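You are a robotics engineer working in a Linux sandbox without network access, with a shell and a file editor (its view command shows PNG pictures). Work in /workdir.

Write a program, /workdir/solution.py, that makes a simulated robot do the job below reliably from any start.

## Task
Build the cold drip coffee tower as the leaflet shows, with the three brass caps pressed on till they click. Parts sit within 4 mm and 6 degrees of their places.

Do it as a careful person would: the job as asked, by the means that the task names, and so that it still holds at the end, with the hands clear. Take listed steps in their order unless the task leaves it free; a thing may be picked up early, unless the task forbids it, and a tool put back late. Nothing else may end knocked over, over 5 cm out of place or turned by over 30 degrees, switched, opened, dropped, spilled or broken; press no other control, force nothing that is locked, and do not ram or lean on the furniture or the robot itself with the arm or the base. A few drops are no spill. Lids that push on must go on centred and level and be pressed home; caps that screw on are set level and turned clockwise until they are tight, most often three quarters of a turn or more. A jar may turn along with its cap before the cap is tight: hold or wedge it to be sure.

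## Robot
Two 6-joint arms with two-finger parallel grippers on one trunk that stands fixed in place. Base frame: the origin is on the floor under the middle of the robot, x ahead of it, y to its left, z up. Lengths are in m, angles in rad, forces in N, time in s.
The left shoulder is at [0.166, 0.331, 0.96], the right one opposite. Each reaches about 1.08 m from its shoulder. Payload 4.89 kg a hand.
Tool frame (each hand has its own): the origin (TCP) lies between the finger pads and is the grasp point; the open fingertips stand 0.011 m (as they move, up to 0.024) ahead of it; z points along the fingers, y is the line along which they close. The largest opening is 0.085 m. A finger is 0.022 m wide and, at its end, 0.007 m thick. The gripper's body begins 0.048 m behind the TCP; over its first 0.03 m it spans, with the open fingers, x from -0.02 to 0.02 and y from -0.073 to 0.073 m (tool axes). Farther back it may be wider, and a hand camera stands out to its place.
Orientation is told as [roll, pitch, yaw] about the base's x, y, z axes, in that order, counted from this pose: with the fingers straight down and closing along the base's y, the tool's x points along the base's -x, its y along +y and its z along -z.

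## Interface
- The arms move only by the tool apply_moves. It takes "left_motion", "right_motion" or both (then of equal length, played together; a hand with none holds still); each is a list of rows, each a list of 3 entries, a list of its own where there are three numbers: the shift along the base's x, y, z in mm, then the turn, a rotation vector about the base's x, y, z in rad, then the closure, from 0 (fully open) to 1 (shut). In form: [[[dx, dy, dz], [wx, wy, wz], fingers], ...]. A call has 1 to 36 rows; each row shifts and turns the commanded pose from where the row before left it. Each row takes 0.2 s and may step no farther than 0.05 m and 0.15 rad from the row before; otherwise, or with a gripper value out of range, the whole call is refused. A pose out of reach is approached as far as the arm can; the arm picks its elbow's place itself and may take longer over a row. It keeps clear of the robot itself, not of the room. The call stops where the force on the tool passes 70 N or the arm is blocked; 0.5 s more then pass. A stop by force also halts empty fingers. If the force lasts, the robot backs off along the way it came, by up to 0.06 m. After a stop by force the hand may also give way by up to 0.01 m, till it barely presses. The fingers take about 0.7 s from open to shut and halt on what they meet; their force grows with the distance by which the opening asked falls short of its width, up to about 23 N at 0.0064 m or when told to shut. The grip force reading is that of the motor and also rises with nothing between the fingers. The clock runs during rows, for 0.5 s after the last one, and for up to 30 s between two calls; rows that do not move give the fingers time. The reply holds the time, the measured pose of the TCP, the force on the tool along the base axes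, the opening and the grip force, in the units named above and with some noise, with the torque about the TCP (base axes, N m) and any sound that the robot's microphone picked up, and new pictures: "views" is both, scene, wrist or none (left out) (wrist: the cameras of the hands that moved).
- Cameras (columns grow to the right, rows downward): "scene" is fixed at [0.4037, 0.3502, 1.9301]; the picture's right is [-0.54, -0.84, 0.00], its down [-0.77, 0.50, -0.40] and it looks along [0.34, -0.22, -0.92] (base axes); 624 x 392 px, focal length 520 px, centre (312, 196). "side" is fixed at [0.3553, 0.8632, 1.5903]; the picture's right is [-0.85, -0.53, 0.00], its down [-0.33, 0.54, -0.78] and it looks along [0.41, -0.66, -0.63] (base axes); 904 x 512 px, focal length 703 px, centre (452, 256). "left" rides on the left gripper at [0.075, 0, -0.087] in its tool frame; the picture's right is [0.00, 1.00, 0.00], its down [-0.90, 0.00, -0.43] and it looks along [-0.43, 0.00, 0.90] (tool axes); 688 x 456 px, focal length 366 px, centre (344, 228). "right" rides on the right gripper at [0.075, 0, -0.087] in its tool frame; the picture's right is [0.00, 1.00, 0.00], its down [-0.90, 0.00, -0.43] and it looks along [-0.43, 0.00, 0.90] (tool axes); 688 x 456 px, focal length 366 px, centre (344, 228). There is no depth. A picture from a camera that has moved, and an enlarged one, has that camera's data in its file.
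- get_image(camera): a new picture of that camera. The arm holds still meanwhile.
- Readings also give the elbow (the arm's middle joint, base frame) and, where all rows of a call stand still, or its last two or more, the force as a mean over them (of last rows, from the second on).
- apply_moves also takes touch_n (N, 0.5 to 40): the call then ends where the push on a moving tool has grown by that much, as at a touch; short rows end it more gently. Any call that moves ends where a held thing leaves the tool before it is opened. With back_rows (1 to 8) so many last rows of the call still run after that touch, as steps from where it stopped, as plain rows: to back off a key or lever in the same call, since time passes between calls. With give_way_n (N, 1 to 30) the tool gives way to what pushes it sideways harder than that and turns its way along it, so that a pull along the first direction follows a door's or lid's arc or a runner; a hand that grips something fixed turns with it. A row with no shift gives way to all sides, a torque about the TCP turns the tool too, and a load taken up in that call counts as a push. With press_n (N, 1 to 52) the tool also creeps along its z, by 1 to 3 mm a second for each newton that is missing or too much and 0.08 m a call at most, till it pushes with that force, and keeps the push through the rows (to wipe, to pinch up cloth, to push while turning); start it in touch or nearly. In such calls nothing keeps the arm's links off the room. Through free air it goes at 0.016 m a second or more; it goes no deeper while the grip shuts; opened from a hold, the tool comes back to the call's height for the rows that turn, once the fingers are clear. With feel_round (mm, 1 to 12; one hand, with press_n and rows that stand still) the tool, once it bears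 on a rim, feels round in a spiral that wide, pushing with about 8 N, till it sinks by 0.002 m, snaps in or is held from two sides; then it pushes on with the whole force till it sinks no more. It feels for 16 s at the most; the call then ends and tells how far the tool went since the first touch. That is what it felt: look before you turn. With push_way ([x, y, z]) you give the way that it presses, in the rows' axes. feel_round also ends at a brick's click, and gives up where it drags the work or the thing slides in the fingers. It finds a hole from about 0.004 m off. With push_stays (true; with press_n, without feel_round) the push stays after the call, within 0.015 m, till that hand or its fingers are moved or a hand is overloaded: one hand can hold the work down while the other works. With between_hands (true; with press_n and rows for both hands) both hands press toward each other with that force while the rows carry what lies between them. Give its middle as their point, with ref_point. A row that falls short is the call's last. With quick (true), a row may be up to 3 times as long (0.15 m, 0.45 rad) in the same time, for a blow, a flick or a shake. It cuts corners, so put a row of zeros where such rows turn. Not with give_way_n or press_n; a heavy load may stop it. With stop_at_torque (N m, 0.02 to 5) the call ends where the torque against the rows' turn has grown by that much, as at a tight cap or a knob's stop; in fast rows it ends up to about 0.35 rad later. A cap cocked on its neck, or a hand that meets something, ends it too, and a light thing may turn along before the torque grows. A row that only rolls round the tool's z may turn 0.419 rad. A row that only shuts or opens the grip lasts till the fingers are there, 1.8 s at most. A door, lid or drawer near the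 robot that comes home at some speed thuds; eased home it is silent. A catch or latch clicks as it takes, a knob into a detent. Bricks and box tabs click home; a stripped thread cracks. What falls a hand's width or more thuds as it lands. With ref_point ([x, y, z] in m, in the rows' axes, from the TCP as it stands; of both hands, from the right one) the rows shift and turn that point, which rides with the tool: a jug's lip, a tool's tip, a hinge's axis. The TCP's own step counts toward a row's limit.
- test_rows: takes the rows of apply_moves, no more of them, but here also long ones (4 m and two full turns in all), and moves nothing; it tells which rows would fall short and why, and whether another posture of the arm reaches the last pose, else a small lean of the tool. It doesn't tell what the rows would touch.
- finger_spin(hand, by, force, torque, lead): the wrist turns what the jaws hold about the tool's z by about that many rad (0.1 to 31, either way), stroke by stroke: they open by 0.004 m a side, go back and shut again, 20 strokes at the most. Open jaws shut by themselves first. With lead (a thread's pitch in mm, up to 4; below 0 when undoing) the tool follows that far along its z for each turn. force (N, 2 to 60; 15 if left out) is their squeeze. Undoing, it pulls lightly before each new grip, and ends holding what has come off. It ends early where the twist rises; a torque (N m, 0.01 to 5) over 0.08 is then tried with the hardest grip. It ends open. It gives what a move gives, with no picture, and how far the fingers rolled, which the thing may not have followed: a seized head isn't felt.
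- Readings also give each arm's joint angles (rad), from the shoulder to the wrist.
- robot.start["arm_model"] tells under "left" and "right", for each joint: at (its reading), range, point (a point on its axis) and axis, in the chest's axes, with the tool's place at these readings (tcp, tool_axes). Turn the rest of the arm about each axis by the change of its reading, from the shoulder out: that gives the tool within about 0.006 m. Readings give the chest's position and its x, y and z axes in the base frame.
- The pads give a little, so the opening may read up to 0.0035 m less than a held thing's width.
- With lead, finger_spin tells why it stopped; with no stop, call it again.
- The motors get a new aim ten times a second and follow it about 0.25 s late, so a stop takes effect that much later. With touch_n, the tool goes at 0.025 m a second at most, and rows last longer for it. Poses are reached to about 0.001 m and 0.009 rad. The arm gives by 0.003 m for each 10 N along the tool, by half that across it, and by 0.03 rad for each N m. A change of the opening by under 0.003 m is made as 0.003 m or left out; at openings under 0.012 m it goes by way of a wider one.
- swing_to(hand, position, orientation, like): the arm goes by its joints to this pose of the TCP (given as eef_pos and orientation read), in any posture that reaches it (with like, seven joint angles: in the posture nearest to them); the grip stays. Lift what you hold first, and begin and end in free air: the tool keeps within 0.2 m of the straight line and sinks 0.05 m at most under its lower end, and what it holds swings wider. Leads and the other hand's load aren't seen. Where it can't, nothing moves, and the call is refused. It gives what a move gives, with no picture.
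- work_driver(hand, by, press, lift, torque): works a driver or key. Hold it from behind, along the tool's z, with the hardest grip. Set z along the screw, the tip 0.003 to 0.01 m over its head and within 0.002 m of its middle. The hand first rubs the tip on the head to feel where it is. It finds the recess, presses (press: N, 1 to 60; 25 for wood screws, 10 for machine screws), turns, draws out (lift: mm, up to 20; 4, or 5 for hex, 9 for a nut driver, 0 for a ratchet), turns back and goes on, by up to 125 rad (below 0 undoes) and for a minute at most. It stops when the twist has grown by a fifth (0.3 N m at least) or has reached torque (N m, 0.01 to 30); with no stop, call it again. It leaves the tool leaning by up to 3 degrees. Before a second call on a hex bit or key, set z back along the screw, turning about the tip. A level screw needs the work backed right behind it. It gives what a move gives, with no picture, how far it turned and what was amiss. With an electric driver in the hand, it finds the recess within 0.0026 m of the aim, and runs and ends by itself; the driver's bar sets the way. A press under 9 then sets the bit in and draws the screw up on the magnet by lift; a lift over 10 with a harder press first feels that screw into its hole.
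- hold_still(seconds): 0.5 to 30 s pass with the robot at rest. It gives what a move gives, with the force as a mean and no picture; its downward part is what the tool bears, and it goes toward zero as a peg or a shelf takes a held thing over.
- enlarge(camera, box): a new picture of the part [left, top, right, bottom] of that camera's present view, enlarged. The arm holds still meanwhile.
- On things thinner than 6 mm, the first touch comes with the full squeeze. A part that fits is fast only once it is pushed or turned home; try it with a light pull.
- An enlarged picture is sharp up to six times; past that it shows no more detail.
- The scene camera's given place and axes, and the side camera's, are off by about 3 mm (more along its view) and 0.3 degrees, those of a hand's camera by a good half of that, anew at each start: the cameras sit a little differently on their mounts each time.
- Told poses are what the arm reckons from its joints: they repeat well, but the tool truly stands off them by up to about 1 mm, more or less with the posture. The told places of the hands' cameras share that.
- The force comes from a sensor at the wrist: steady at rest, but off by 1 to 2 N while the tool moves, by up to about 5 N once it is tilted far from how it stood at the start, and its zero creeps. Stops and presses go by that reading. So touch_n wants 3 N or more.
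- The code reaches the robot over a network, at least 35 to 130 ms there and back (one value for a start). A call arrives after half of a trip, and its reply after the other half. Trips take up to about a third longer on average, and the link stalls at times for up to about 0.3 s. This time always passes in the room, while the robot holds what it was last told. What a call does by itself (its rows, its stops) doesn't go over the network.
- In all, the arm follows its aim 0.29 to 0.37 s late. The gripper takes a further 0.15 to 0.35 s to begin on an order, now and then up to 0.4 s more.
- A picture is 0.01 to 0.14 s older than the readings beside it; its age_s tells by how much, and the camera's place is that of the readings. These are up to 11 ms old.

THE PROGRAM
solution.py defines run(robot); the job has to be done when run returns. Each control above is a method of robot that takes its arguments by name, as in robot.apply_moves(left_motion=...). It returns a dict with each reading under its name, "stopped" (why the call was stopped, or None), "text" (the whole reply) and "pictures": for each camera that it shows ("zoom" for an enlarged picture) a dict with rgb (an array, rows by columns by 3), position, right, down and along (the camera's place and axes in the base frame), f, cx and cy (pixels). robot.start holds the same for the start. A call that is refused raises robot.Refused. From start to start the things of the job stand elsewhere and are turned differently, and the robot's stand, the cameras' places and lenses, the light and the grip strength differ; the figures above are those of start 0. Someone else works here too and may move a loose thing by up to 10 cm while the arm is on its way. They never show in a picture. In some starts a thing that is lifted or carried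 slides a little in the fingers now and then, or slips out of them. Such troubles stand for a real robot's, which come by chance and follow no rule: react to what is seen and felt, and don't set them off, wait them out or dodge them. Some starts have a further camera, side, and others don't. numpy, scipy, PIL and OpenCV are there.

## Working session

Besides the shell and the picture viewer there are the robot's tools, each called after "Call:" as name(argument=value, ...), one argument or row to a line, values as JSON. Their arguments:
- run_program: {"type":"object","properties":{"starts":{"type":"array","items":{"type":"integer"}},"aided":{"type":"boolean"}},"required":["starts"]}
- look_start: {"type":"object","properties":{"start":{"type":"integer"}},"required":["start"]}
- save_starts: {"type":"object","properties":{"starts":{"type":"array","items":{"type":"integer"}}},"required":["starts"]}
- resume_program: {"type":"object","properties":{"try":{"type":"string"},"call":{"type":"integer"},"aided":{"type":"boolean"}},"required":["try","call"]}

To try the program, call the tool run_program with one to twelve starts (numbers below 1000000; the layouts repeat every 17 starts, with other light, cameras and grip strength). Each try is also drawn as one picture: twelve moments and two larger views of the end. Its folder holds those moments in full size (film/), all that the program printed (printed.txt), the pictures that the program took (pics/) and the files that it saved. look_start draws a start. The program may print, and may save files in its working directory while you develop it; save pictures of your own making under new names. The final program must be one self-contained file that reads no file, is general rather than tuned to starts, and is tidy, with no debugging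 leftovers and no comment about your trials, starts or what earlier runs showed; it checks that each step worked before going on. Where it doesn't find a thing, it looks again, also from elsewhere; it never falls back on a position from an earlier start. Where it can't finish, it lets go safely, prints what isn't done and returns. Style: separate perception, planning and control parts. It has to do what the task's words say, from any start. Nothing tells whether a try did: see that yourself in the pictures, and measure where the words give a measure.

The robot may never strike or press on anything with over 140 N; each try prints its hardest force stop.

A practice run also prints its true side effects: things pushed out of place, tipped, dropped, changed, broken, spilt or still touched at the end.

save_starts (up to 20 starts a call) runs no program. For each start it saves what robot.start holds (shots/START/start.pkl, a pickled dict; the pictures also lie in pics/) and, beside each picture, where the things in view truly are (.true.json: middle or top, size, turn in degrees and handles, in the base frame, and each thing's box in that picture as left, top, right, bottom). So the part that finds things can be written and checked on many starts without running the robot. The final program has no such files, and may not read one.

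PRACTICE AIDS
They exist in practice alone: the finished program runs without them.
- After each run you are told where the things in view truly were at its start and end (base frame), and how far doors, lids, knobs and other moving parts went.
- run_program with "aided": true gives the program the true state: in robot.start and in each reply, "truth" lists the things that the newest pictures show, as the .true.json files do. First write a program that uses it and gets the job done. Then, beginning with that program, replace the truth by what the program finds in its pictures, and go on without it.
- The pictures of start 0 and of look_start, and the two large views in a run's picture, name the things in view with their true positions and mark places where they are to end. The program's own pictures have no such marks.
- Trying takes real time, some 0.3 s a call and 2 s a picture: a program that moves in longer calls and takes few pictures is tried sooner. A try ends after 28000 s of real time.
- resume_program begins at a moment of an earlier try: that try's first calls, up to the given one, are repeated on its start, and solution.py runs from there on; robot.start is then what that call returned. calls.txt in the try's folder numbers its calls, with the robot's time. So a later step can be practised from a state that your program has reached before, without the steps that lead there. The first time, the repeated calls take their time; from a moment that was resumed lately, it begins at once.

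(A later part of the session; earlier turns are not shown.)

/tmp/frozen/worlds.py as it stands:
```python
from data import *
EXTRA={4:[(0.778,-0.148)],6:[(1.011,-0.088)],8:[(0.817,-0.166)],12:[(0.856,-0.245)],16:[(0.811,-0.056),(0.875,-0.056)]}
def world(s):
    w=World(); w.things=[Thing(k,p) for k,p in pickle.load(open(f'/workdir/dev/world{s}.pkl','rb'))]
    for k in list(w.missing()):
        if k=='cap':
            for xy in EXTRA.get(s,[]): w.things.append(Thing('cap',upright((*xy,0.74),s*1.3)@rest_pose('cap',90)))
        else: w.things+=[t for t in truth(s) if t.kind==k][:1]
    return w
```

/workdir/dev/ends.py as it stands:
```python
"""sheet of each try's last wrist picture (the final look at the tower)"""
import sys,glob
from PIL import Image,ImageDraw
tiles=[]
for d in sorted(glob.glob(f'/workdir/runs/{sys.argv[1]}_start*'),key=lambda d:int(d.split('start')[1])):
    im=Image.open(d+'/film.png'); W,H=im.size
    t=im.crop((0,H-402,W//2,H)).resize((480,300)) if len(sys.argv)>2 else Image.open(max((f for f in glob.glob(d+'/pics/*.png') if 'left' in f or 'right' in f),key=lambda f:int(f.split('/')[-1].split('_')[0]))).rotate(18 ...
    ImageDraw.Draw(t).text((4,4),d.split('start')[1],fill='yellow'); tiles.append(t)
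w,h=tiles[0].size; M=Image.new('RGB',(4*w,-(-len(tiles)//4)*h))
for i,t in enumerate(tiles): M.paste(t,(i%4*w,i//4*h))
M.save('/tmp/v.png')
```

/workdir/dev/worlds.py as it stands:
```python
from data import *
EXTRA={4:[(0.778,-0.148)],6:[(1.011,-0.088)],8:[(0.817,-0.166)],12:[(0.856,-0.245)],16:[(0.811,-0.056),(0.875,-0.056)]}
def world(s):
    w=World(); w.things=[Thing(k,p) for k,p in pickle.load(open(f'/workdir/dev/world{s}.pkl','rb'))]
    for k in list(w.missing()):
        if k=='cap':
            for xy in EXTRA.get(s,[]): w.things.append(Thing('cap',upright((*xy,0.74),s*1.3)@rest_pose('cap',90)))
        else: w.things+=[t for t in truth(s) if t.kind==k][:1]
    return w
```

Call:
run_program(
  starts=[85,86,87,88,89,90,91,92,93,94,95,96],
)

```text
start 85: the program ran to its end; ended at 1000 s after 378 calls; force stops 0; side effects: none; picture: runs/034_start85/film.png
truly, at the start (base frame, m): tower base middle [0.841, 0.058, 0.757], turned -89.0 degrees; long post middle [0.775, 0.49, 0.831], turned -90.0 degrees; short post middle [0.775, 0.43, 0.816], turned -90.0 degrees; long post middle [0.835, 0.49, 0.831], turned -90.0 degrees; short post middle [0.835, 0.43, 0.816], turned -90.0 degrees; long post middle [0.895, 0.49, 0.831], turned -90.0 degrees; short post middle [0.895, 0.43, 0.816], turned -90.0 degrees; tower plate middle [0.75, 0.27, 0.771], turned -90.0 degrees; tower plate middle [0.96, 0.27, 0.771], turned 90.0 degrees; carafe middle [0.671, -0.061, 0.781], turned 166.0 degrees; drip funnel middle [0.95, -0.35, 0.808], turned -90.0 degrees; coffee chamber middle [0.783, -0.164, 0.78], turned -28.0 degrees; filter sieve middle [0.869, -0.29, 0.771], turned -26.0 degrees; drip spreader middle [0.8, -0.412, 0.752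], turned 67.0 degrees; water globe middle [0.95, -0.165, 0.833], turned -90.0 degrees; globe stopper middle [0.643, -0.325, 0.749], turned -101.0 degrees
truly, at the end (base frame, m): tower base middle [0.841, 0.058, 0.757], turned -89.0 degrees; long post middle [0.914, 0.06, 0.841], turned -120.0 degrees; short post middle [0.914, 0.06, 0.973], turned -119.0 degrees; long post middle [0.776, -0.014, 0.841], turned -80.0 degrees; short post middle [0.776, -0.013, 0.973], turned -125.0 degrees; long post middle [0.774, 0.127, 0.841], turned -70.0 degrees; short post middle [0.774, 0.126, 0.973], turned -115.0 degrees; tower plate middle [0.841, 0.058, 0.901], turned -88.0 degrees; tower plate middle [0.841, 0.058, 1.018], turned -89.0 degrees; carafe middle [0.842, 0.057, 0.801], turned -179.0 degrees; drip funnel middle [0.841, 0.057, 0.836], turned -35.0 degrees; coffee chamber middle [0.841, 0.058, 0.902], turned -13.0 degrees; filter sieve middle [0.841, 0.059, 0.923], turned -1.0 degrees; drip spreader middle [0.841, 0.059, 0.959], turned 107.0 degrees; water globe middle [0.841, 0.058, 1.051], turned -80.0 degrees; globe stopper middle [0.84, 0.058, 1.113], turned -71.0 degrees

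start 86: the program ran to its end; ended at 1053 s after 405 calls; force stops 0; side effects: none; picture: runs/034_start86/film.png
truly, at the start (base frame, m): tower base middle [0.841, 0.142, 0.757], turned -86.0 degrees; long post middle [0.775, 0.59, 0.831], turned -90.0 degrees; short post middle [0.775, 0.53, 0.816], turned -90.0 degrees; long post middle [0.835, 0.59, 0.831], turned -90.0 degrees; short post middle [0.835, 0.53, 0.816], turned -90.0 degrees; long post middle [0.895, 0.59, 0.831], turned -90.0 degrees; short post middle [0.895, 0.53, 0.816], turned -90.0 degrees; tower plate middle [0.75, 0.37, 0.771], turned -90.0 degrees; tower plate middle [0.96, 0.37, 0.771], turned 90.0 degrees; carafe middle [0.676, 0.117, 0.781], turned -4.0 degrees; drip funnel middle [0.95, -0.25, 0.808], turned -90.0 degrees; coffee chamber middle [0.753, -0.265, 0.78], turned -148.0 degrees; filter sieve middle [1.052, -0.258, 0.771], turned 86.0 degrees; drip spreader middle [0.824, -0.377, 0.752], turned -79.0 degrees; water globe middle [0.95, -0.065, 0.833], turned -90.0 degrees; globe stopper middle [0.763, -0.09, 0.749], turned -21.0 degrees
truly, at the end (base frame, m): tower base middle [0.841, 0.142, 0.757], turned -86.0 degrees; long post middle [0.914, 0.147, 0.841], turned -133.0 degrees; short post middle [0.913, 0.147, 0.973], turned -115.0 degrees; long post middle [0.78, 0.068, 0.841], turned -75.0 degrees; short post middle [0.78, 0.068, 0.973], turned -119.0 degrees; long post middle [0.771, 0.208, 0.841], turned -61.0 degrees; short post middle [0.771, 0.208, 0.973], turned -110.0 degrees; tower plate middle [0.841, 0.142, 0.901], turned -86.0 degrees; tower plate middle [0.841, 0.143, 1.018], turned -86.0 degrees; carafe middle [0.841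, 0.142, 0.801], turned -4.0 degrees; drip funnel middle [0.841, 0.142, 0.836], turned -30.0 degrees; coffee chamber middle [0.841, 0.143, 0.902], turned -115.0 degrees; filter sieve middle [0.841, 0.144, 0.923], turned 115.0 degrees; drip spreader middle [0.842, 0.144, 0.959], turned -51.0 degrees; water globe middle [0.841, 0.143, 1.051], turned 125.0 degrees; globe stopper middle [0.841, 0.144, 1.113], turned -1.0 degrees
Setback: the globe isn't in its place

start 87: the program ran to its end; ended at 933 s after 363 calls; force stops 0; side effects: none; picture: runs/034_start87/film.png
truly, at the start (base frame, m): tower base middle [0.812, 0.005, 0.757], turned -175.0 degrees; long post middle [0.775, 0.44, 0.831], turned -90.0 degrees; short post middle [0.775, 0.38, 0.816], turned -90.0 degrees; long post middle [0.835, 0.44, 0.831], turned -90.0 degrees; short post middle [0.835, 0.38, 0.816], turned -90.0 degrees; long post middle [0.895, 0.44, 0.831], turned -90.0 degrees; short post middle [0.895, 0.38, 0.816], turned -90.0 degrees; tower plate middle [0.75, 0.22, 0.771], turned -90.0 degrees; tower plate middle [0.96, 0.22, 0.771], turned 90.0 degrees; carafe middle [0.716, -0.236, 0.781], turned -109.0 degrees; drip funnel middle [0.95, -0.4, 0.808], turned -90.0 degrees; coffee chamber middle [0.849, -0.23, 0.78], turned -97.0 degrees; filter sieve middle [0.818, -0.488, 0.771], turned 169.0 degrees; drip spreader middle [0.85, -0.399, 0.752], turned 71.0 degrees; water globe middle [0.95, -0.215, 0.833], turned -90.0 degrees; globe stopper middle [0.695, -0.479, 0.749], turned 76.0 degrees
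truly, at the end (base frame, m): tower base middle [0.812, 0.005, 0.757], turned -175.0 degrees; long post middle [0.876, 0.077, 0.841], turned -90.0 degrees; short post middle [0.875, 0.077, 0.973], turned -120.0 degrees; long post middle [0.818, -0.068, 0.841], turned -60.0 degrees; short post middle [0.819, -0.068, 0.973], turned -115.0 degrees; long post middle [0.736, 0.064, 0.841], turned -79.0 degrees; short post middle [0.736, 0.064, 0.973], turned -110.0 degrees; tower plate middle [0.811, 0.004, 0.901], turned -175.0 degrees; tower plate middle [0.812, 0.005, 1.018], turned -175.0 degrees; carafe middle [0.812, 0.005, 0.801], turned -88.0 degrees; drip funnel middle [0.812, 0.005, 0.836], turned -40.0 degrees; coffee chamber middle [0.811, 0.003, 0.902], turned -77.0 degrees; filter sieve middle [0.811, 0.003, 0.923], turned -156.0 degrees; drip spreader middle [0.811, 0.003, 0.959], turned 107.0 degrees; water globe middle [0.812, 0.005, 1.051], turned -70.0 degrees; globe stopper middle [0.812, 0.005, 1.113], turned 111.0 degrees

start 88: the program ran to its end; ended at 942 s after 374 calls; force stops 0; side effects: none; picture: runs/034_start88/film.png
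truly, at the start (base frame, m): tower base middle [0.853, 0.08, 0.757], turned -90.0 degrees; long post middle [0.775, 0.54, 0.831], turned -90.0 degrees; short post middle [0.775, 0.48, 0.816], turned -90.0 degrees; long post middle [0.835, 0.54, 0.831], turned -90.0 degrees; short post middle [0.835, 0.48, 0.816], turned -90.0 degrees; long post middle [0.895, 0.54, 0.831], turned -90.0 degrees; short post middle [0.895, 0.48, 0.816], turned -90.0 degrees; tower plate middle [0.75, 0.32, 0.771], turned -90.0 degrees; tower plate middle [0.96, 0.32, 0.771], turned 90.0 degrees; carafe middle [0.675, 0.089, 0.781], turned 117.0 degrees; drip funnel middle [0.95, -0.3, 0.808], turned -90.0 degrees; coffee chamber middle [0.813, -0.408, 0.78], turned 86.0 degrees; filter sieve middle [0.714, -0.11, 0.771], turned -178.0 degrees; drip spreader middle [0.714, -0.41, 0.752], turned 60.0 degrees; water globe middle [0.95, -0.115, 0.833], turned -90.0 degrees; globe stopper middle [0.683, -0.321, 0.749], turned -81.0 degrees
truly, at the end (base frame, m): tower base middle [0.853, 0.08, 0.757], turned -90.0 degrees; long post middle [0.926, 0.08, 0.841], turned -90.0 degrees; short post middle [0.926, 0.08, 0.973], turned -120.0 degrees; long post middle [0.787, 0.15, 0.841], turned -70.0 degrees; short post middle [0.787, 0.15, 0.973], turned -115.0 degrees; long post middle [0.786, 0.011, 0.841], turned -79.0 degrees; short post middle [0.786, 0.01, 0.973], turned -125.0 degrees; tower plate middle [0.853, 0.081, 0.901], turned -90.0 degrees; tower plate middle [0.853, 0.08, 1.018], turned -90.0 degrees; carafe middle [0.853, 0.08, 0.801], turned 117.0 degrees; drip funnel middle [0.852, 0.08, 0.836], turned -35.0 degrees; coffee chamber middle [0.852, 0.082, 0.902],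 turned 127.0 degrees; filter sieve middle [0.852, 0.082, 0.923], turned -163.0 degrees; drip spreader middle [0.852, 0.083, 0.959], turned 101.0 degrees; water globe middle [0.853, 0.079, 1.051], turned -75.0 degrees; globe stopper middle [0.852, 0.079, 1.113], turned -51.0 degrees

start 89: the program ran to its end; ended at 900 s after 347 calls; force stops 0; side effects: none; picture: runs/034_start89/film.png
truly, at the start (base frame, m): tower base middle [0.886, 0.042, 0.757], turned 7.0 degrees; long post middle [0.775, 0.49, 0.831], turned -90.0 degrees; short post middle [0.775, 0.43, 0.816], turned -90.0 degrees; long post middle [0.835, 0.49, 0.831], turned -90.0 degrees; short post middle [0.835, 0.43, 0.816], turned -90.0 degrees; long post middle [0.895, 0.49, 0.831], turned -90.0 degrees; short post middle [0.895, 0.43, 0.816], turned -90.0 degrees; tower plate middle [0.75, 0.27, 0.771], turned -90.0 degrees; tower plate middle [0.96, 0.27, 0.771], turned 90.0 degrees; carafe middle [0.707, -0.193, 0.781], turned -23.0 degrees; drip funnel middle [0.95, -0.35, 0.808], turned -90.0 degrees; coffee chamber middle [0.95, -0.265, 0.801], turned -90.0 degrees; filter sieve middle [1.028, -0.441, 0.771], turned 91.0 degrees; drip spreader middle [0.835, -0.422, 0.752], turned 51.0 degrees; water globe middle [0.95, -0.165, 0.833], turned -90.0 degrees; globe stopper middle [0.81, -0.268, 0.749], turned -27.0 degrees
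truly, at the end (base frame, m): tower base middle [0.886, 0.042, 0.757], turned 7.0 degrees; long post middle [0.964, -0.016, 0.841], turned -110.0 degrees; short post middle [0.963, -0.016, 0.973], turned -125.0 degrees; long post middle [0.877, 0.114, 0.841], turned -70.0 degrees; short post middle [0.878, 0.115, 0.973], turned -115.0 degrees; long post middle [0.825, -0.032, 0.841], turned -80.0 degrees; short post middle [0.825, -0.032, 0.973], turned -125.0 degrees; tower plate middle [0.886, 0.041, 0.901], turned 7.0 degrees; tower plate middle [0.886, 0.042, 1.018], turned 7.0 degrees; carafe middle [0.887, 0.041, 0.801], turned -7.0 degrees; drip funnel middle [0.887, 0.041, 0.836], turned -10.0 degrees; coffee chamber middle [0.887, 0.042, 0.902], turned -100.0 degrees; filter sieve middle [0.887, 0.041, 0.923], turned 110.0 degrees; drip spreader middle [0.887, 0.042, 0.959], turned 92.0 degrees; water globe middle [0.887, 0.042, 1.051], turned -75.0 degrees; globe stopper middle [0.887, 0.042, 1.113], turned -7.0 degrees

start 90: the program ran to its end; ended at 1004 s after 400 calls; force stops 0; side effects: none; picture: runs/034_start90/film.png
truly, at the start (base frame, m): tower base middle [0.88, 0.05, 0.757], turned -82.0 degrees; long post middle [0.775, 0.49, 0.831], turned -90.0 degrees; short post middle [0.775, 0.43, 0.816], turned -90.0 degrees; long post middle [0.835, 0.49, 0.831], turned -90.0 degrees; short post middle [0.835, 0.43, 0.816], turned -90.0 degrees; long post middle [0.895, 0.49, 0.831], turned -90.0 degrees; short post middle [0.895, 0.43, 0.816], turned -90.0 degrees; tower plate middle [0.75, 0.27, 0.771], turned -90.0 degrees; tower plate middle [0.96, 0.27, 0.771], turned 90.0 degrees; carafe middle [0.833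, -0.134, 0.781], turned 49.0 degrees; drip funnel middle [0.95, -0.35, 0.808], turned -90.0 degrees; coffee chamber middle [0.95, -0.265, 0.801], turned -90.0 degrees; filter sieve middle [0.828, -0.258, 0.771], turned -88.0 degrees; drip spreader middle [1.024, -0.397, 0.752], turned 41.0 degrees; water globe middle [0.95, -0.165, 0.833], turned -90.0 degrees; globe stopper middle [0.684, -0.248, 0.749], turned -7.0 degrees
truly, at the end (base frame, m): tower base middle [0.88, 0.05, 0.757], turned -82.0 degrees; long post middle [0.952, 0.06, 0.841], turned -125.0 degrees; short post middle [0.952, 0.06, 0.973], turned -119.0 degrees; long post middle [0.825, -0.028, 0.841], turned -79.0 degrees; short post middle [0.824, -0.028, 0.973], turned -125.0 degrees; long post middle [0.805, 0.11, 0.841], turned -75.0 degrees; short post middle [0.804, 0.111, 0.973], turned -119.0 degrees; tower plate middle [0.88, 0.05, 0.901], turned -82.0 degrees; tower plate middle [0.88, 0.051, 1.018], turned -82.0 degrees; carafe middle [0.88, 0.05, 0.801], turned 64.0 degrees; drip funnel middle [0.88, 0.05, 0.836], turned -15.0 degrees; coffee chamber middle [0.88, 0.05, 0.902], turned -100.0 degrees; filter sieve middle [0.88, 0.05, 0.923], turned -68.0 degrees; drip spreader middle [0.881, 0.05, 0.959], turned 86.0 degrees; water globe middle [0.879, 0.051, 1.051], turned -75.0 degrees; globe stopper middle [0.878, 0.051, 1.113], turned 23.0 degrees
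Setback: the right hand didn't arrive (stopped in row 8 (right hand): the held thing left the tool; the commanded pose is now the measured one)

start 91: the program ran to its end; ended at 1824 s after 517 calls; force stops 0; side effects: none; picture: runs/034_start91/film.png
truly, at the start (base frame, m): tower base middle [0.849, -0.039, 0.757], turned -83.0 degrees; long post middle [0.775, 0.44, 0.831], turned -90.0 degrees; short post middle [0.775, 0.38, 0.816], turned -90.0 degrees; long post middle [0.835, 0.44, 0.831], turned -90.0 degrees; short post middle [0.835, 0.38, 0.816], turned -90.0 degrees; long post middle [0.895, 0.44, 0.831], turned -90.0 degrees; short post middle [0.895, 0.38, 0.816], turned -90.0 degrees; tower plate middle [0.75, 0.22, 0.771], turned -90.0 degrees; tower plate middle [0.96, 0.22, 0.771], turned 90.0 degrees; carafe middle [0.858, -0.518, 0.781], turned 77.0 degrees; drip funnel middle [0.95, -0.4, 0.808], turned -90.0 degrees; coffee chamber middle [0.85, -0.402, 0.78], turned 24.0 degrees; filter sieve middle [0.752, -0.277, 0.771], turned -79.0 degrees; drip spreader middle [0.652, -0.226, 0.752], turned -166.0 degrees; water globe middle [0.95, -0.215, 0.833], turned -90.0 degrees; globe stopper middle [0.722, -0.386, 0.749], turned -155.0 degrees
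truly, at the end (base frame, m): tower base middle [0.849, -0.039, 0.757], turned -83.0 degrees; long post middle [0.922, -0.031, 0.841], turned -125.0 degrees; short post middle [0.921, -0.03, 0.973], turned -125.0 degrees; long post middle [0.792, -0.117, 0.841], turned -90.0 degrees; short post middle [0.791, -0.118, 0.973], turned -119.0 degrees; long post middle [0.775, 0.022, 0.841], turned -81.0 degrees; short post middle [0.775, 0.022, 0.973], turned -109.0 degrees; tower plate middle [0.849, -0.04, 0.901], turned -83.0 degrees; tower plate middle [0.849, -0.04, 1.018], turned -83.0 degrees; carafe middle [0.851, -0.039, 0.801], turned 107.0 degrees; drip funnel middle [0.851, -0.04, 0.836], turned -46.0 degrees; coffee chamber middle [0.85, -0.04, 0.902], turned 53.0 degrees; filter sieve middle [0.852, -0.039, 0.923], turned -65.0 degrees; drip spreader middle [0.853, -0.039, 0.959], turned -151.0 degrees; water globe middle [0.95, -0.215, 0.833], turned -90.0 degrees; globe stopper middle [0.722, -0.386, 0.749], turned -155.0 degrees
Setback: the chamber isn't in its place
Setback: the left hand didn't arrive (stopped in row 18 (left hand): the held thing left the tool; the commanded pose is now the measured one)
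Setback: the left hand didn't arrive (stopped in row 5 (left hand): the held thing left the tool; the commanded pose is now the measured one)
Setback: no way to get at the cap
Giving up: the cap is nowhere to be seen.  Not done: cap 1, cap 0, globe, stopper, needle.

start 92: the program ran to its end; ended at 917 s after 362 calls; force stops 0; side effects: none; picture: runs/034_start92/film.png
truly, at the start (base frame, m): tower base middle [0.873, -0.066, 0.757], turned -75.0 degrees; long post middle [0.775, 0.39, 0.831], turned -90.0 degrees; short post middle [0.775, 0.33, 0.816], turned -90.0 degrees; long post middle [0.835, 0.39, 0.831], turned -90.0 degrees; short post middle [0.835, 0.33, 0.816], turned -90.0 degrees; long post middle [0.895, 0.39, 0.831], turned -90.0 degrees; short post middle [0.895, 0.33, 0.816], turned -90.0 degrees; tower plate middle [0.75, 0.17, 0.771], turned -90.0 degrees; tower plate middle [0.96, 0.17, 0.771], turned 90.0 degrees; carafe middle [0.839, -0.285, 0.781], turned -114.0 degrees; drip funnel middle [0.95, -0.45, 0.808], turned -90.0 degrees; coffee chamber middle [1.071, -0.444, 0.78], turned 18.0 degrees; filter sieve middle [0.831, -0.475, 0.771], turned 170.0 degrees; drip spreader middle [0.837, -0.569, 0.752], turned 35.0 degrees; water globe middle [0.95, -0.265, 0.833], turned -90.0 degrees; globe stopper middle [0.633, -0.365, 0.749], turned -141.0 degrees
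truly, at the end (base frame, m): tower base middle [0.873, -0.066, 0.757], turned -75.0 degrees; long post middle [0.943, -0.047, 0.841], turned -115.0 degrees; short post middle [0.943, -0.047, 0.973], turned -110.0 degrees; long post middle [0.828, -0.151, 0.841], turned -89.0 degrees; short post middle [0.827, -0.151, 0.973], turned -120.0 degrees; long post middle [0.791, -0.016, 0.841], turned -80.0 degrees; short post middle [0.792, -0.017, 0.973], turned -110.0 degrees; tower plate middle [0.873, -0.066, 0.901], turned -75.0 degrees; tower plate middle [0.873, -0.067, 1.018], turned -75.0 degrees; carafe middle [0.874, -0.065, 0.801], turned -99.0 degrees; drip funnel middle [0.874, -0.064, 0.836], turned -46.0 degrees; coffee chamber middle [0.872, -0.066, 0.902], turned 48.0 degrees; filter sieve middle [0.873, -0.066, 0.923], turned -160.0 degrees; drip spreader middle [0.872, -0.066, 0.959], turned 65.0 degrees; water globe middle [0.873, -0.066, 1.051], turned -75.0 degrees; globe stopper middle [0.872, -0.065, 1.113], turned -106.0 degrees

start 93: the program ran to its end; ended at 951 s after 361 calls; force stops 0; side effects: none; picture: runs/034_start93/film.png
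truly, at the start (base frame, m): tower base middle [0.858, 0.055, 0.757], turned -97.0 degrees; long post middle [0.775, 0.49, 0.831], turned -90.0 degrees; short post middle [0.775, 0.43, 0.816], turned -90.0 degrees; long post middle [0.835, 0.49, 0.831], turned -90.0 degrees; short post middle [0.835, 0.43, 0.816], turned -90.0 degrees; long post middle [0.895, 0.49, 0.831], turned -90.0 degrees; short post middle [0.895, 0.43, 0.816], turned -90.0 degrees; tower plate middle [0.75, 0.27, 0.771], turned -90.0 degrees; tower plate middle [0.96, 0.27, 0.771], turned 90.0 degrees; carafe middle [0.806, -0.237, 0.781], turned -65.0 degrees; drip funnel middle [0.95, -0.35, 0.808], turned -90.0 degrees; coffee chamber middle [0.95, -0.265, 0.801], turned -90.0 degrees; filter sieve middle [0.931, -0.478, 0.771], turned -131.0 degrees; drip spreader middle [0.682, -0.307, 0.752], turned 56.0 degrees; water globe middle [0.95, -0.165, 0.833], turned -90.0 degrees; globe stopper middle [0.827, -0.364, 0.749], turned 142.0 degrees
truly, at the end (base frame, m): tower base middle [0.858, 0.055, 0.757], turned -97.0 degrees; long post middle [0.931, 0.047, 0.841], turned -120.0 degrees; short post middle [0.931, 0.047, 0.973], turned -119.0 degrees; long post middle [0.801, 0.132, 0.841], turned -65.0 degrees; short post middle [0.801, 0.133, 0.973], turned -115.0 degrees; long post middle [0.785, -0.007, 0.841], turned -80.0 degrees; short post middle [0.785, -0.007, 0.973], turned -125.0 degrees; tower plate middle [0.858, 0.055, 0.901], turned -97.0 degrees; tower plate middle [0.858, 0.055, 1.018], turned -97.0 degrees; carafe middle [0.859, 0.056, 0.801], turned -41.0 degrees; drip funnel middle [0.858, 0.055, 0.836], turned -40.0 degrees; coffee chamber middle [0.858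, 0.056, 0.902], turned -100.0 degrees; filter sieve middle [0.858, 0.056, 0.923], turned -177.0 degrees; drip spreader middle [0.859, 0.055, 0.959], turned 86.0 degrees; water globe middle [0.858, 0.055, 1.051], turned -70.0 degrees; globe stopper middle [0.858, 0.054, 1.113], turned 171.0 degrees

start 94: the program ran to its end; ended at 1038 s after 394 calls; force stops 0; side effects: none; picture: runs/034_start94/film.png
truly, at the start (base frame, m): tower base middle [0.886, 0.029, 0.757], turned -155.0 degrees; long post middle [0.775, 0.49, 0.831], turned -90.0 degrees; short post middle [0.775, 0.43, 0.816], turned -90.0 degrees; long post middle [0.835, 0.49, 0.831], turned -90.0 degrees; short post middle [0.835, 0.43, 0.816], turned -90.0 degrees; long post middle [0.895, 0.49, 0.831], turned -90.0 degrees; short post middle [0.895, 0.43, 0.816], turned -90.0 degrees; tower plate middle [0.75, 0.27, 0.771], turned -90.0 degrees; tower plate middle [0.96, 0.27, 0.771], turned 90.0 degrees; carafe middle [0.67, 0.036, 0.781], turned 99.0 degrees; drip funnel middle [0.95, -0.35, 0.808], turned -90.0 degrees; coffee chamber middle [1.098, -0.43, 0.78], turned 31.0 degrees; filter sieve middle [0.809, -0.39, 0.771], turned -45.0 degrees; drip spreader middle [0.747, -0.163, 0.752], turned 124.0 degrees; water globe middle [0.95, -0.165, 0.833], turned -90.0 degrees; globe stopper middle [0.71, -0.322, 0.749], turned 151.0 degrees
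truly, at the end (base frame, m): tower base middle [0.886, 0.029, 0.757], turned -155.0 degrees; long post middle [0.921, 0.119, 0.841], turned -106.0 degrees; short post middle [0.921, 0.119, 0.973], turned -114.0 degrees; long post middle [0.916, -0.037, 0.841], turned -125.0 degrees; short post middle [0.916, -0.037, 0.973], turned -125.0 degrees; long post middle [0.795, 0.059, 0.841], turned -72.0 degrees; short post middle [0.794, 0.059, 0.973], turned -120.0 degrees; tower plate middle [0.885, 0.028, 0.901], turned -155.0 degrees; tower plate middle [0.886, 0.029, 1.018], turned -155.0 degrees; carafe middle [0.886, 0.029, 0.801], turned 121.0 degrees; drip funnel middle [0.887, 0.029, 0.836], turned -40.0 degrees; coffee chamber middle [0.886, 0.028, 0.902], turned 36.0 degrees; filter sieve middle [0.886, 0.028, 0.923], turned -10.0 degrees; drip spreader middle [0.886, 0.028, 0.959], turned 139.0 degrees; water globe middle [0.886, 0.03, 1.051], turned -65.0 degrees; globe stopper middle [0.886, 0.029, 1.113], turned -179.0 degrees
Setback: the carafe isn't between the fingers
Setback: the right hand didn't arrive (stopped in row 5 (right hand): the held thing left the tool; the commanded pose is now the measured one)

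start 95: the program ran to its end; ended at 1141 s after 441 calls; force stops 0; side effects: none; picture: runs/034_start95/film.png
truly, at the start (base frame, m): tower base middle [0.833, 0.019, 0.757], turned -90.0 degrees; long post middle [0.775, 0.49, 0.831], turned -90.0 degrees; short post middle [0.775, 0.43, 0.816], turned -90.0 degrees; long post middle [0.835, 0.49, 0.831], turned -90.0 degrees; short post middle [0.835, 0.43, 0.816], turned -90.0 degrees; long post middle [0.895, 0.49, 0.831], turned -90.0 degrees; short post middle [0.895, 0.43, 0.816], turned -90.0 degrees; tower plate middle [0.75, 0.27, 0.771], turned -90.0 degrees; tower plate middle [0.96, 0.27, 0.771], turned 90.0 degrees; carafe middle [0.787, -0.236, 0.781], turned 168.0 degrees; drip funnel middle [0.95, -0.35, 0.808], turned -90.0 degrees; coffee chamber middle [0.675, -0.239, 0.78], turned -6.0 degrees; filter sieve middle [0.782, -0.386, 0.771], turned 93.0 degrees; drip spreader middle [0.687, -0.376, 0.752], turned 137.0 degrees; water globe middle [0.95, -0.165, 0.833], turned -90.0 degrees; globe stopper middle [0.674, -0.048, 0.749], turned -47.0 degrees
truly, at the end (base frame, m): tower base middle [0.833, 0.019, 0.757], turned -90.0 degrees; long post middle [0.905, 0.019, 0.841], turned -120.0 degrees; short post middle [0.905, 0.019, 0.973], turned -121.0 degrees; long post middle [0.766, -0.051, 0.841], turned -85.0 degrees; short post middle [0.766, -0.05, 0.973], turned -128.0 degrees; long post middle [0.766, 0.089, 0.841], turned -75.0 degrees; short post middle [0.766, 0.089, 0.973], turned -117.0 degrees; tower plate middle [0.833, 0.019, 0.901], turned -90.0 degrees; tower plate middle [0.832, 0.02, 1.018], turned -90.0 degrees; carafe middle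 [0.835, 0.02, 0.801], turned -173.0 degrees; drip funnel middle [0.836, 0.019, 0.836], turned -40.0 degrees; coffee chamber middle [0.833, 0.019, 0.902], turned 24.0 degrees; filter sieve middle [0.834, 0.02, 0.923], turned 127.0 degrees; drip spreader middle [0.835, 0.019, 0.959], turned 162.0 degrees; water globe middle [0.833, 0.02, 1.051], turned -70.0 degrees; globe stopper middle [0.834, 0.02, 1.113], turned -37.0 degrees
Setback: the chamber isn't in its place
Setback: the spreader isn't between the fingers
Setback: the right hand didn't arrive (stopped in row 7 (right hand): the held thing left the tool; the commanded pose is now the measured one)

start 96: the program ran to its end; ended at 1056 s after 405 calls; force stops 0; side effects: none; picture: runs/034_start96/film.png
truly, at the start (base frame, m): tower base middle [0.835, 0.035, 0.757], turned -165.0 degrees; long post middle [0.775, 0.49, 0.831], turned -90.0 degrees; short post middle [0.775, 0.43, 0.816], turned -90.0 degrees; long post middle [0.835, 0.49, 0.831], turned -90.0 degrees; short post middle [0.835, 0.43, 0.816], turned -90.0 degrees; long post middle [0.895, 0.49, 0.831], turned -90.0 degrees; short post middle [0.895, 0.43, 0.816], turned -90.0 degrees; tower plate middle [0.75, 0.27, 0.771], turned -90.0 degrees; tower plate middle [0.96, 0.27, 0.771], turned 90.0 degrees; carafe middle [0.786, -0.153, 0.781], turned 160.0 degrees; drip funnel middle [0.95, -0.35, 0.808], turned -90.0 degrees; coffee chamber middle [0.681, -0.296, 0.78], turned -25.0 degrees; filter sieve middle [0.797, -0.32, 0.771], turned -89.0 degrees; drip spreader middle [0.848, -0.438, 0.752], turned 130.0 degrees; water globe middle [0.95, -0.165, 0.833], turned -90.0 degrees; globe stopper middle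 [0.713, -0.444, 0.749], turned -169.0 degrees
truly, at the end (base frame, m): tower base middle [0.835, 0.035, 0.757], turned -165.0 degrees; long post middle [0.886, 0.116, 0.841], turned -100.0 degrees; short post middle [0.886, 0.116, 0.973], turned -115.0 degrees; long post middle [0.853, -0.036, 0.841], turned -125.0 degrees; short post middle [0.852, -0.036, 0.973], turned -126.0 degrees; long post middle [0.751, 0.081, 0.841], turned -75.0 degrees; short post middle [0.751, 0.081, 0.973], turned -120.0 degrees; tower plate middle [0.834, 0.035, 0.901], turned -166.0 degrees; tower plate middle [0.834, 0.035, 1.018], turned -166.0 degrees; carafe middle [0.836, 0.034, 0.801], turned 175.0 degrees; drip funnel middle [0.836, 0.035, 0.836], turned -40.0 degrees; coffee chamber middle [0.835, 0.035, 0.902], turned 5.0 degrees; filter sieve middle [0.835, 0.035, 0.923], turned -69.0 degrees; drip spreader middle [0.835, 0.035, 0.959], turned 165.0 degrees; water globe middle [0.835, 0.035, 1.051], turned -85.0 degrees; globe stopper middle [0.835, 0.035, 1.113], turned -129.0 degrees
```

```bash
cd /workdir && pkill -f l2.py; cp solution.py /tmp/solution_034.py; wc -l /tmp/l2_0.txt /tmp/l2_1.txt; grep -h -E "FAIL|CRASH" /tmp/l2_0.txt /tmp/l2_1.txt | cut -c1-220; python dev/ends.py 034; ls runs/034_start91 runs/034_start91/film; ls runs/034_start91/pics | wc -l; head -c 1500 runs/034_start91/calls.txt
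```

```text
 100 /tmp/l2_0.txt
 100 /tmp/l2_1.txt
 200 total
68 [ 0.909 -0.008] -86 27s FAIL upper plate[array([0.75 , 0.552])] [] []
172 [ 0.919 -0.012] -6 36s FAIL upper plate[array([0.75 , 0.552])] [] []
174 [0.907 0.004] 87 39s FAIL upper plate[array([0.75 , 0.552])] [] []
178 [0.796 0.06 ] -172 132s FAIL cap 1[array([1.001, 0.195])] ['no way to get at the cap'] []
63 [ 0.929 -0.032] -90 30s FAIL upper plate[array([0.75 , 0.552])] [] []
95 [ 0.918 -0.03 ] -94 67s FAIL upper plate[array([0.75 , 0.552])] [] []
157 [0.911 0.029] -100 28s FAIL upper plate[array([0.751, 0.55 ])] [] []
runs/034_start91:
calls.txt
film
film.png
pics
printed.txt
solution.py

runs/034_start91/film:
00_0s.png
01_51s.png
02_110s.png
03_172s.png
04_273s.png
05_386s.png
06_616s.png
07_863s.png
08_1076s.png
09_1297s.png
10_1620s.png
11_1824s.png
354
1 3.5 s apply_moves
2 3.6 s get_image
3 4.5 s apply_moves
4 5.4 s apply_moves
5 8.2 s apply_moves
6 9.1 s apply_moves
7 10.0 s apply_moves
8 12.5 s apply_moves
9 13.4 s apply_moves
10 14.3 s apply_moves
11 16.9 s apply_moves
12 17.8 s apply_moves
13 18.7 s apply_moves
14 21.4 s apply_moves
15 22.3 s apply_moves
16 23.2 s apply_moves
17 44.5 s apply_moves
18 45.8 s apply_moves
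19 48.6 s apply_moves
20 49.5 s apply_moves
21 50.9 s apply_moves
22 55.2 s apply_moves
23 56.1 s apply_moves
24 58.8 s apply_moves
25 60.5 s apply_moves
26 61.4 s apply_moves
27 76.1 s apply_moves
28 77.0 s apply_moves
29 80.6 s apply_moves
30 83.8 s apply_moves
31 85.3 s apply_moves
32 87.8 s apply_moves
33 88.8 s apply_moves
34 90.3 s apply_moves
35 92.6 s apply_moves
36 93.5 s apply_moves
37 95.1 s apply_moves
38 97.8 s apply_moves
39 98.7 s apply_moves
40 100.1 s apply_moves
41 104.4 s apply_moves
42 105.3 s apply_moves
43 107.5 s apply_moves
44 109.3 s apply_moves
45 110.2 s apply_moves
46 116.1 s apply_moves
47 117.0 s apply_moves
48 118.5 s apply_moves
49 123.1 s apply_moves
50 124.4 s apply_moves
51 126.9 s apply_moves
52 127.8 s apply_moves
53 142.7 s apply_moves
54 148.1 s apply_moves
55 149.0 s apply_moves
56 150.5 s apply_moves
57 154.8 s apply_moves
58 155.8 s apply_moves
59 157.8 s apply_moves
60 159.5 s apply_moves
61 160.4 s apply_moves
62 171.6 s apply_moves
63 172.5 s apply_moves
64 174.7 s apply_moves
65 176.9 s apply_moves
66 178.4 s apply_moves
67 180.9 s apply_moves
68 181.8 s appl
```

View /workdir/runs/034_start91/film.png

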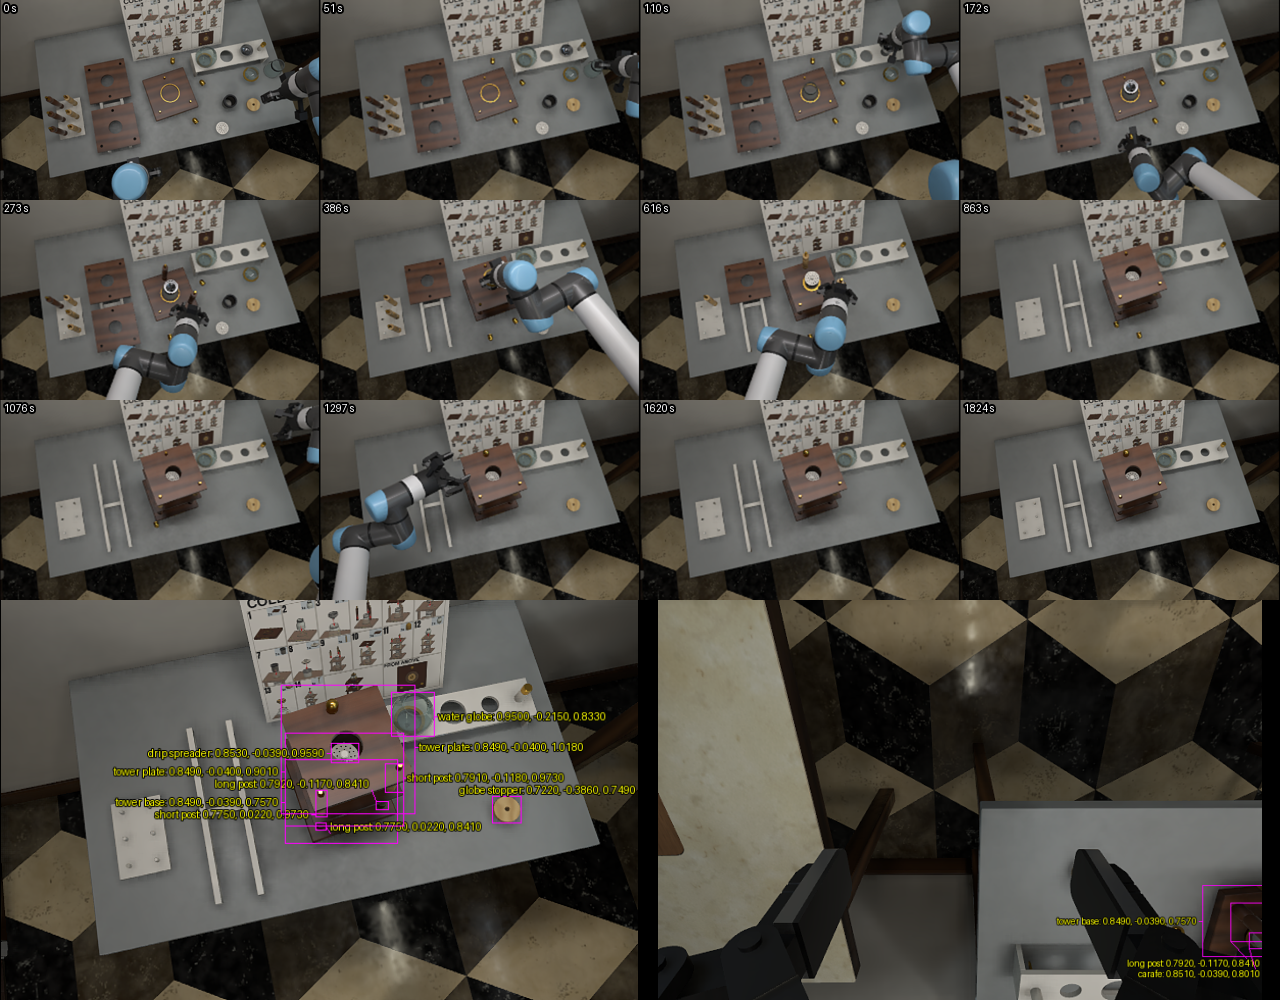

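View /tmp/v.png

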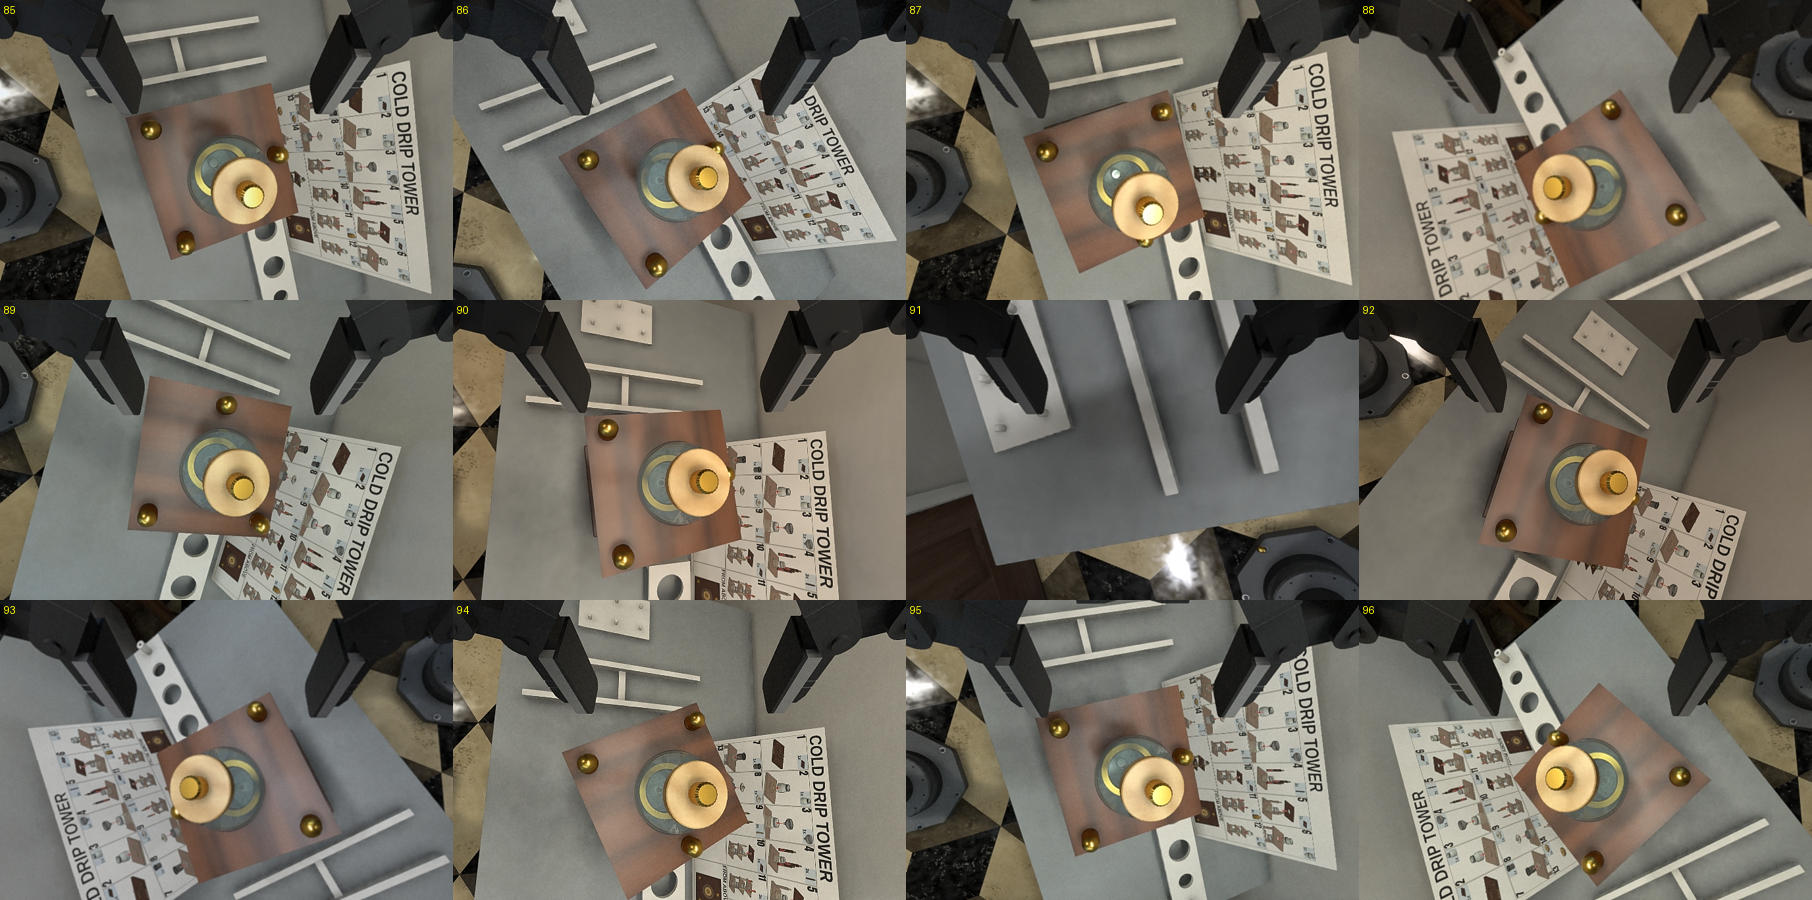

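```bash
cd /workdir && cat /tmp/s1.py; cat runs/034_start91/printed.txt; awk '$2>740' runs/034_start91/calls.txt | awk '{printf "%s:%s ",$1,$2}' | head -c 3000; echo; ls runs/034_start91/pics | grep png | tail -100 | tr '\n' ' '; cat runs/034_start91/pics/$(ls runs/034_start91/pics | grep json | tail -1)
```

```text
import sys; sys.path.insert(0,'/workdir/dev')
from rp import *
run=sys.argv[1]; names=sys.argv[2:]
tiles=[load(picfile(run,n))['rgb'][::-1,::-1] for n in names]
while len(tiles)%2: tiles.append(np.zeros_like(tiles[0]))
cv2.imwrite('/tmp/v.png',np.vstack([np.hstack(tiles[i:i+2]) for i in range(0,len(tiles),2)])[...,::-1])
Setback: the chamber isn't in its place
Setback: the left hand didn't arrive (stopped in row 18 (left hand): the held thing left the tool; the commanded pose is now the measured one)
Setback: the left hand didn't arrive (stopped in row 5 (left hand): the held thing left the tool; the commanded pose is now the measured one)
Setback: no way to get at the cap
Giving up: the cap is nowhere to be seen.  Not done: cap 1, cap 0, globe, stopper, needle.
290:740.5 291:741.4 292:743.0 293:750.7 294:751.6 295:753.2 296:757.5 297:758.4 298:760.0 299:761.7 300:762.6 301:772.2 302:773.7 303:775.6 304:778.1 305:780.5 306:783.4 307:784.3 308:792.7 309:793.6 310:805.1 311:806.1 312:818.5 313:819.8 314:824.3 315:825.2 316:826.9 317:831.2 318:832.1 319:834.4 320:836.1 321:837.0 322:843.8 323:848.1 324:849.0 325:850.8 326:853.2 327:854.7 328:857.2 329:858.1 330:862.9 331:867.8 332:868.7 333:871.1 334:876.2 335:881.2 336:883.7 337:884.6 338:886.1 339:890.4 340:891.3 341:892.9 342:894.6 343:896.1 344:897.6 345:900.1 346:902.0 347:909.4 348:911.5 349:912.4 350:918.7 351:919.6 352:929.5 353:931.0 354:937.2 355:938.1 356:947.7 357:948.6 358:962.2 359:963.1 360:974.0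 361:977.2 362:978.1 363:985.5 364:986.4 365:995.3 366:999.2 367:1000.1 368:1008.7 369:1009.6 370:1020.7 371:1027.8 372:1028.7 373:1040.6 374:1043.3 375:1044.2 376:1055.5 377:1056.4 378:1064.6 379:1069.3 380:1074.0 381:1076.2 382:1077.0 383:1086.1 384:1091.2 385:1092.1 386:1104.1 387:1105.0 388:1114.0 389:1120.9 390:1122.8 391:1123.7 392:1132.6 393:1137.1 394:1138.0 395:1152.4 396:1153.3 397:1167.4 398:1172.8 399:1173.7 400:1185.1 401:1190.3 402:1191.2 403:1210.4 404:1212.5 405:1217.0 406:1218.0 407:1219.5 408:1223.8 409:1224.7 410:1227.0 411:1229.0 412:1229.8 413:1236.6 414:1243.5 415:1248.2 416:1249.1 417:1250.7 418:1255.3 419:1259.9 420:1261.2 421:1262.3 422:1264.8 423:1265.7 424:1297.2 425:1299.5 426:1304.0 427:1308.3 428:1310.2 429:1311.1 430:1323.5 431:1324.4 432:1333.7 433:1338.0 434:1339.0 435:1350.5 436:1351.4 437:1361.0 438:1361.8 439:1370.7 440:1377.7 441:1378.6 442:1387.8 443:1388.7 444:1401.8 445:1403.7 446:1404.6 447:1412.2 448:1413.1 449:1421.7 450:1426.7 451:1427.5 452:1441.3 453:1442.2 454:1450.7 455:1451.6 456:1459.0 457:1464.3 458:1465.2 459:1476.5 460:1477.4 461:1485.5 462:1490.7 463:1491.6 464:1502.4 465:1505.5 466:1506.4 467:1517.6 468:1518.5 469:1528.2 470:1529.1 471:1539.7 472:1540.6 473:1553.5 474:1559.6 475:1560.5 476:1573.0 477:1578.1 478:1579.0 479:1589.8 480:1593.3 481:1594.2 482:1605.7 483:1606.6 484:1619.5 485:1624.9 486:1625.8 487:1638.2 488:1643.3 489:1644.2 490:1654.0 491:1654.9 492:1663.8 493:1664.7 494:1677.1 495:1680.8 496:1681.8 497:1693.7 498:1698.6 499:1699.5 500:1712.0 501:1713.0 502:1729.6 503:1730.5 504:1741.5 505:1742.3 506:1756.2 507:1760.9 508:1761.8 509:1773.0 510:1776.2 511:1777.1 512:1787.9 513:1793.8 514:1794.7 515:1810.9 516:1811.8 517:1824.5 
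258_left.png 260_left.png 266_left.png 268_left.png 271_left.png 274_left.png 276_left.png 282_left.png 284_left.png 287_left.png 290_left.png 293_left.png 298_left.png 301_left.png 304_left.png 307_left.png 310_left.png 315_left.png 317_left.png 319_left.png 322_left.png 325_left.png 328_left.png 330_left.png 335_left.png 338_left.png 341_left.png 344_left.png 352_left.png 354_left.png 356_left.png 361_right.png 364_right.png 367_right.png 370_right.png 375_right.png 379_left.png 384_left.png 387_left.png 397_left.png 399_left.png 403_right.png 405_right.png 408_right.png 411_left.png 413_left.png 416_right.png 418_right.png 422_left.png 425_right.png 427_right.png 433_right.png 436_left.png 438_left.png 442_left.png 446_right.png 448_right.png 451_left.png 454_right.png 459_left.png 462_left.png 465_left.png 469_left.png 476_left.png 483_left.png 485_left.png 488_right.png 490_right.png 492_right.png 496_left.png 498_left.png 501_left.png 503_left.png 506_right.png 508_right.png 511_right.png 514_left.png 516_left.png 519_right.png 522_left.png 524_left.png 527_left.png 529_left.png 532_right.png 535_left.png 538_right.png 540_right.png 544_left.png 547_right.png 549_right.png 551_right.png 554_left.png 557_right.png 560_right.png 562_right.png 564_right.png 567_left.png 570_right.png 573_left.png 576_left.png {"position": [0.716, 0.2267, 0.9953], "right": [0.2841, 0.9281, 0.2408], "down": [0.9581, -0.2653, -0.108], "along": [-0.0364, 0.2615, -0.9645], "f": 365.5, "cx": 344.0, "cy": 228.0, "age_s": 0.024}
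```

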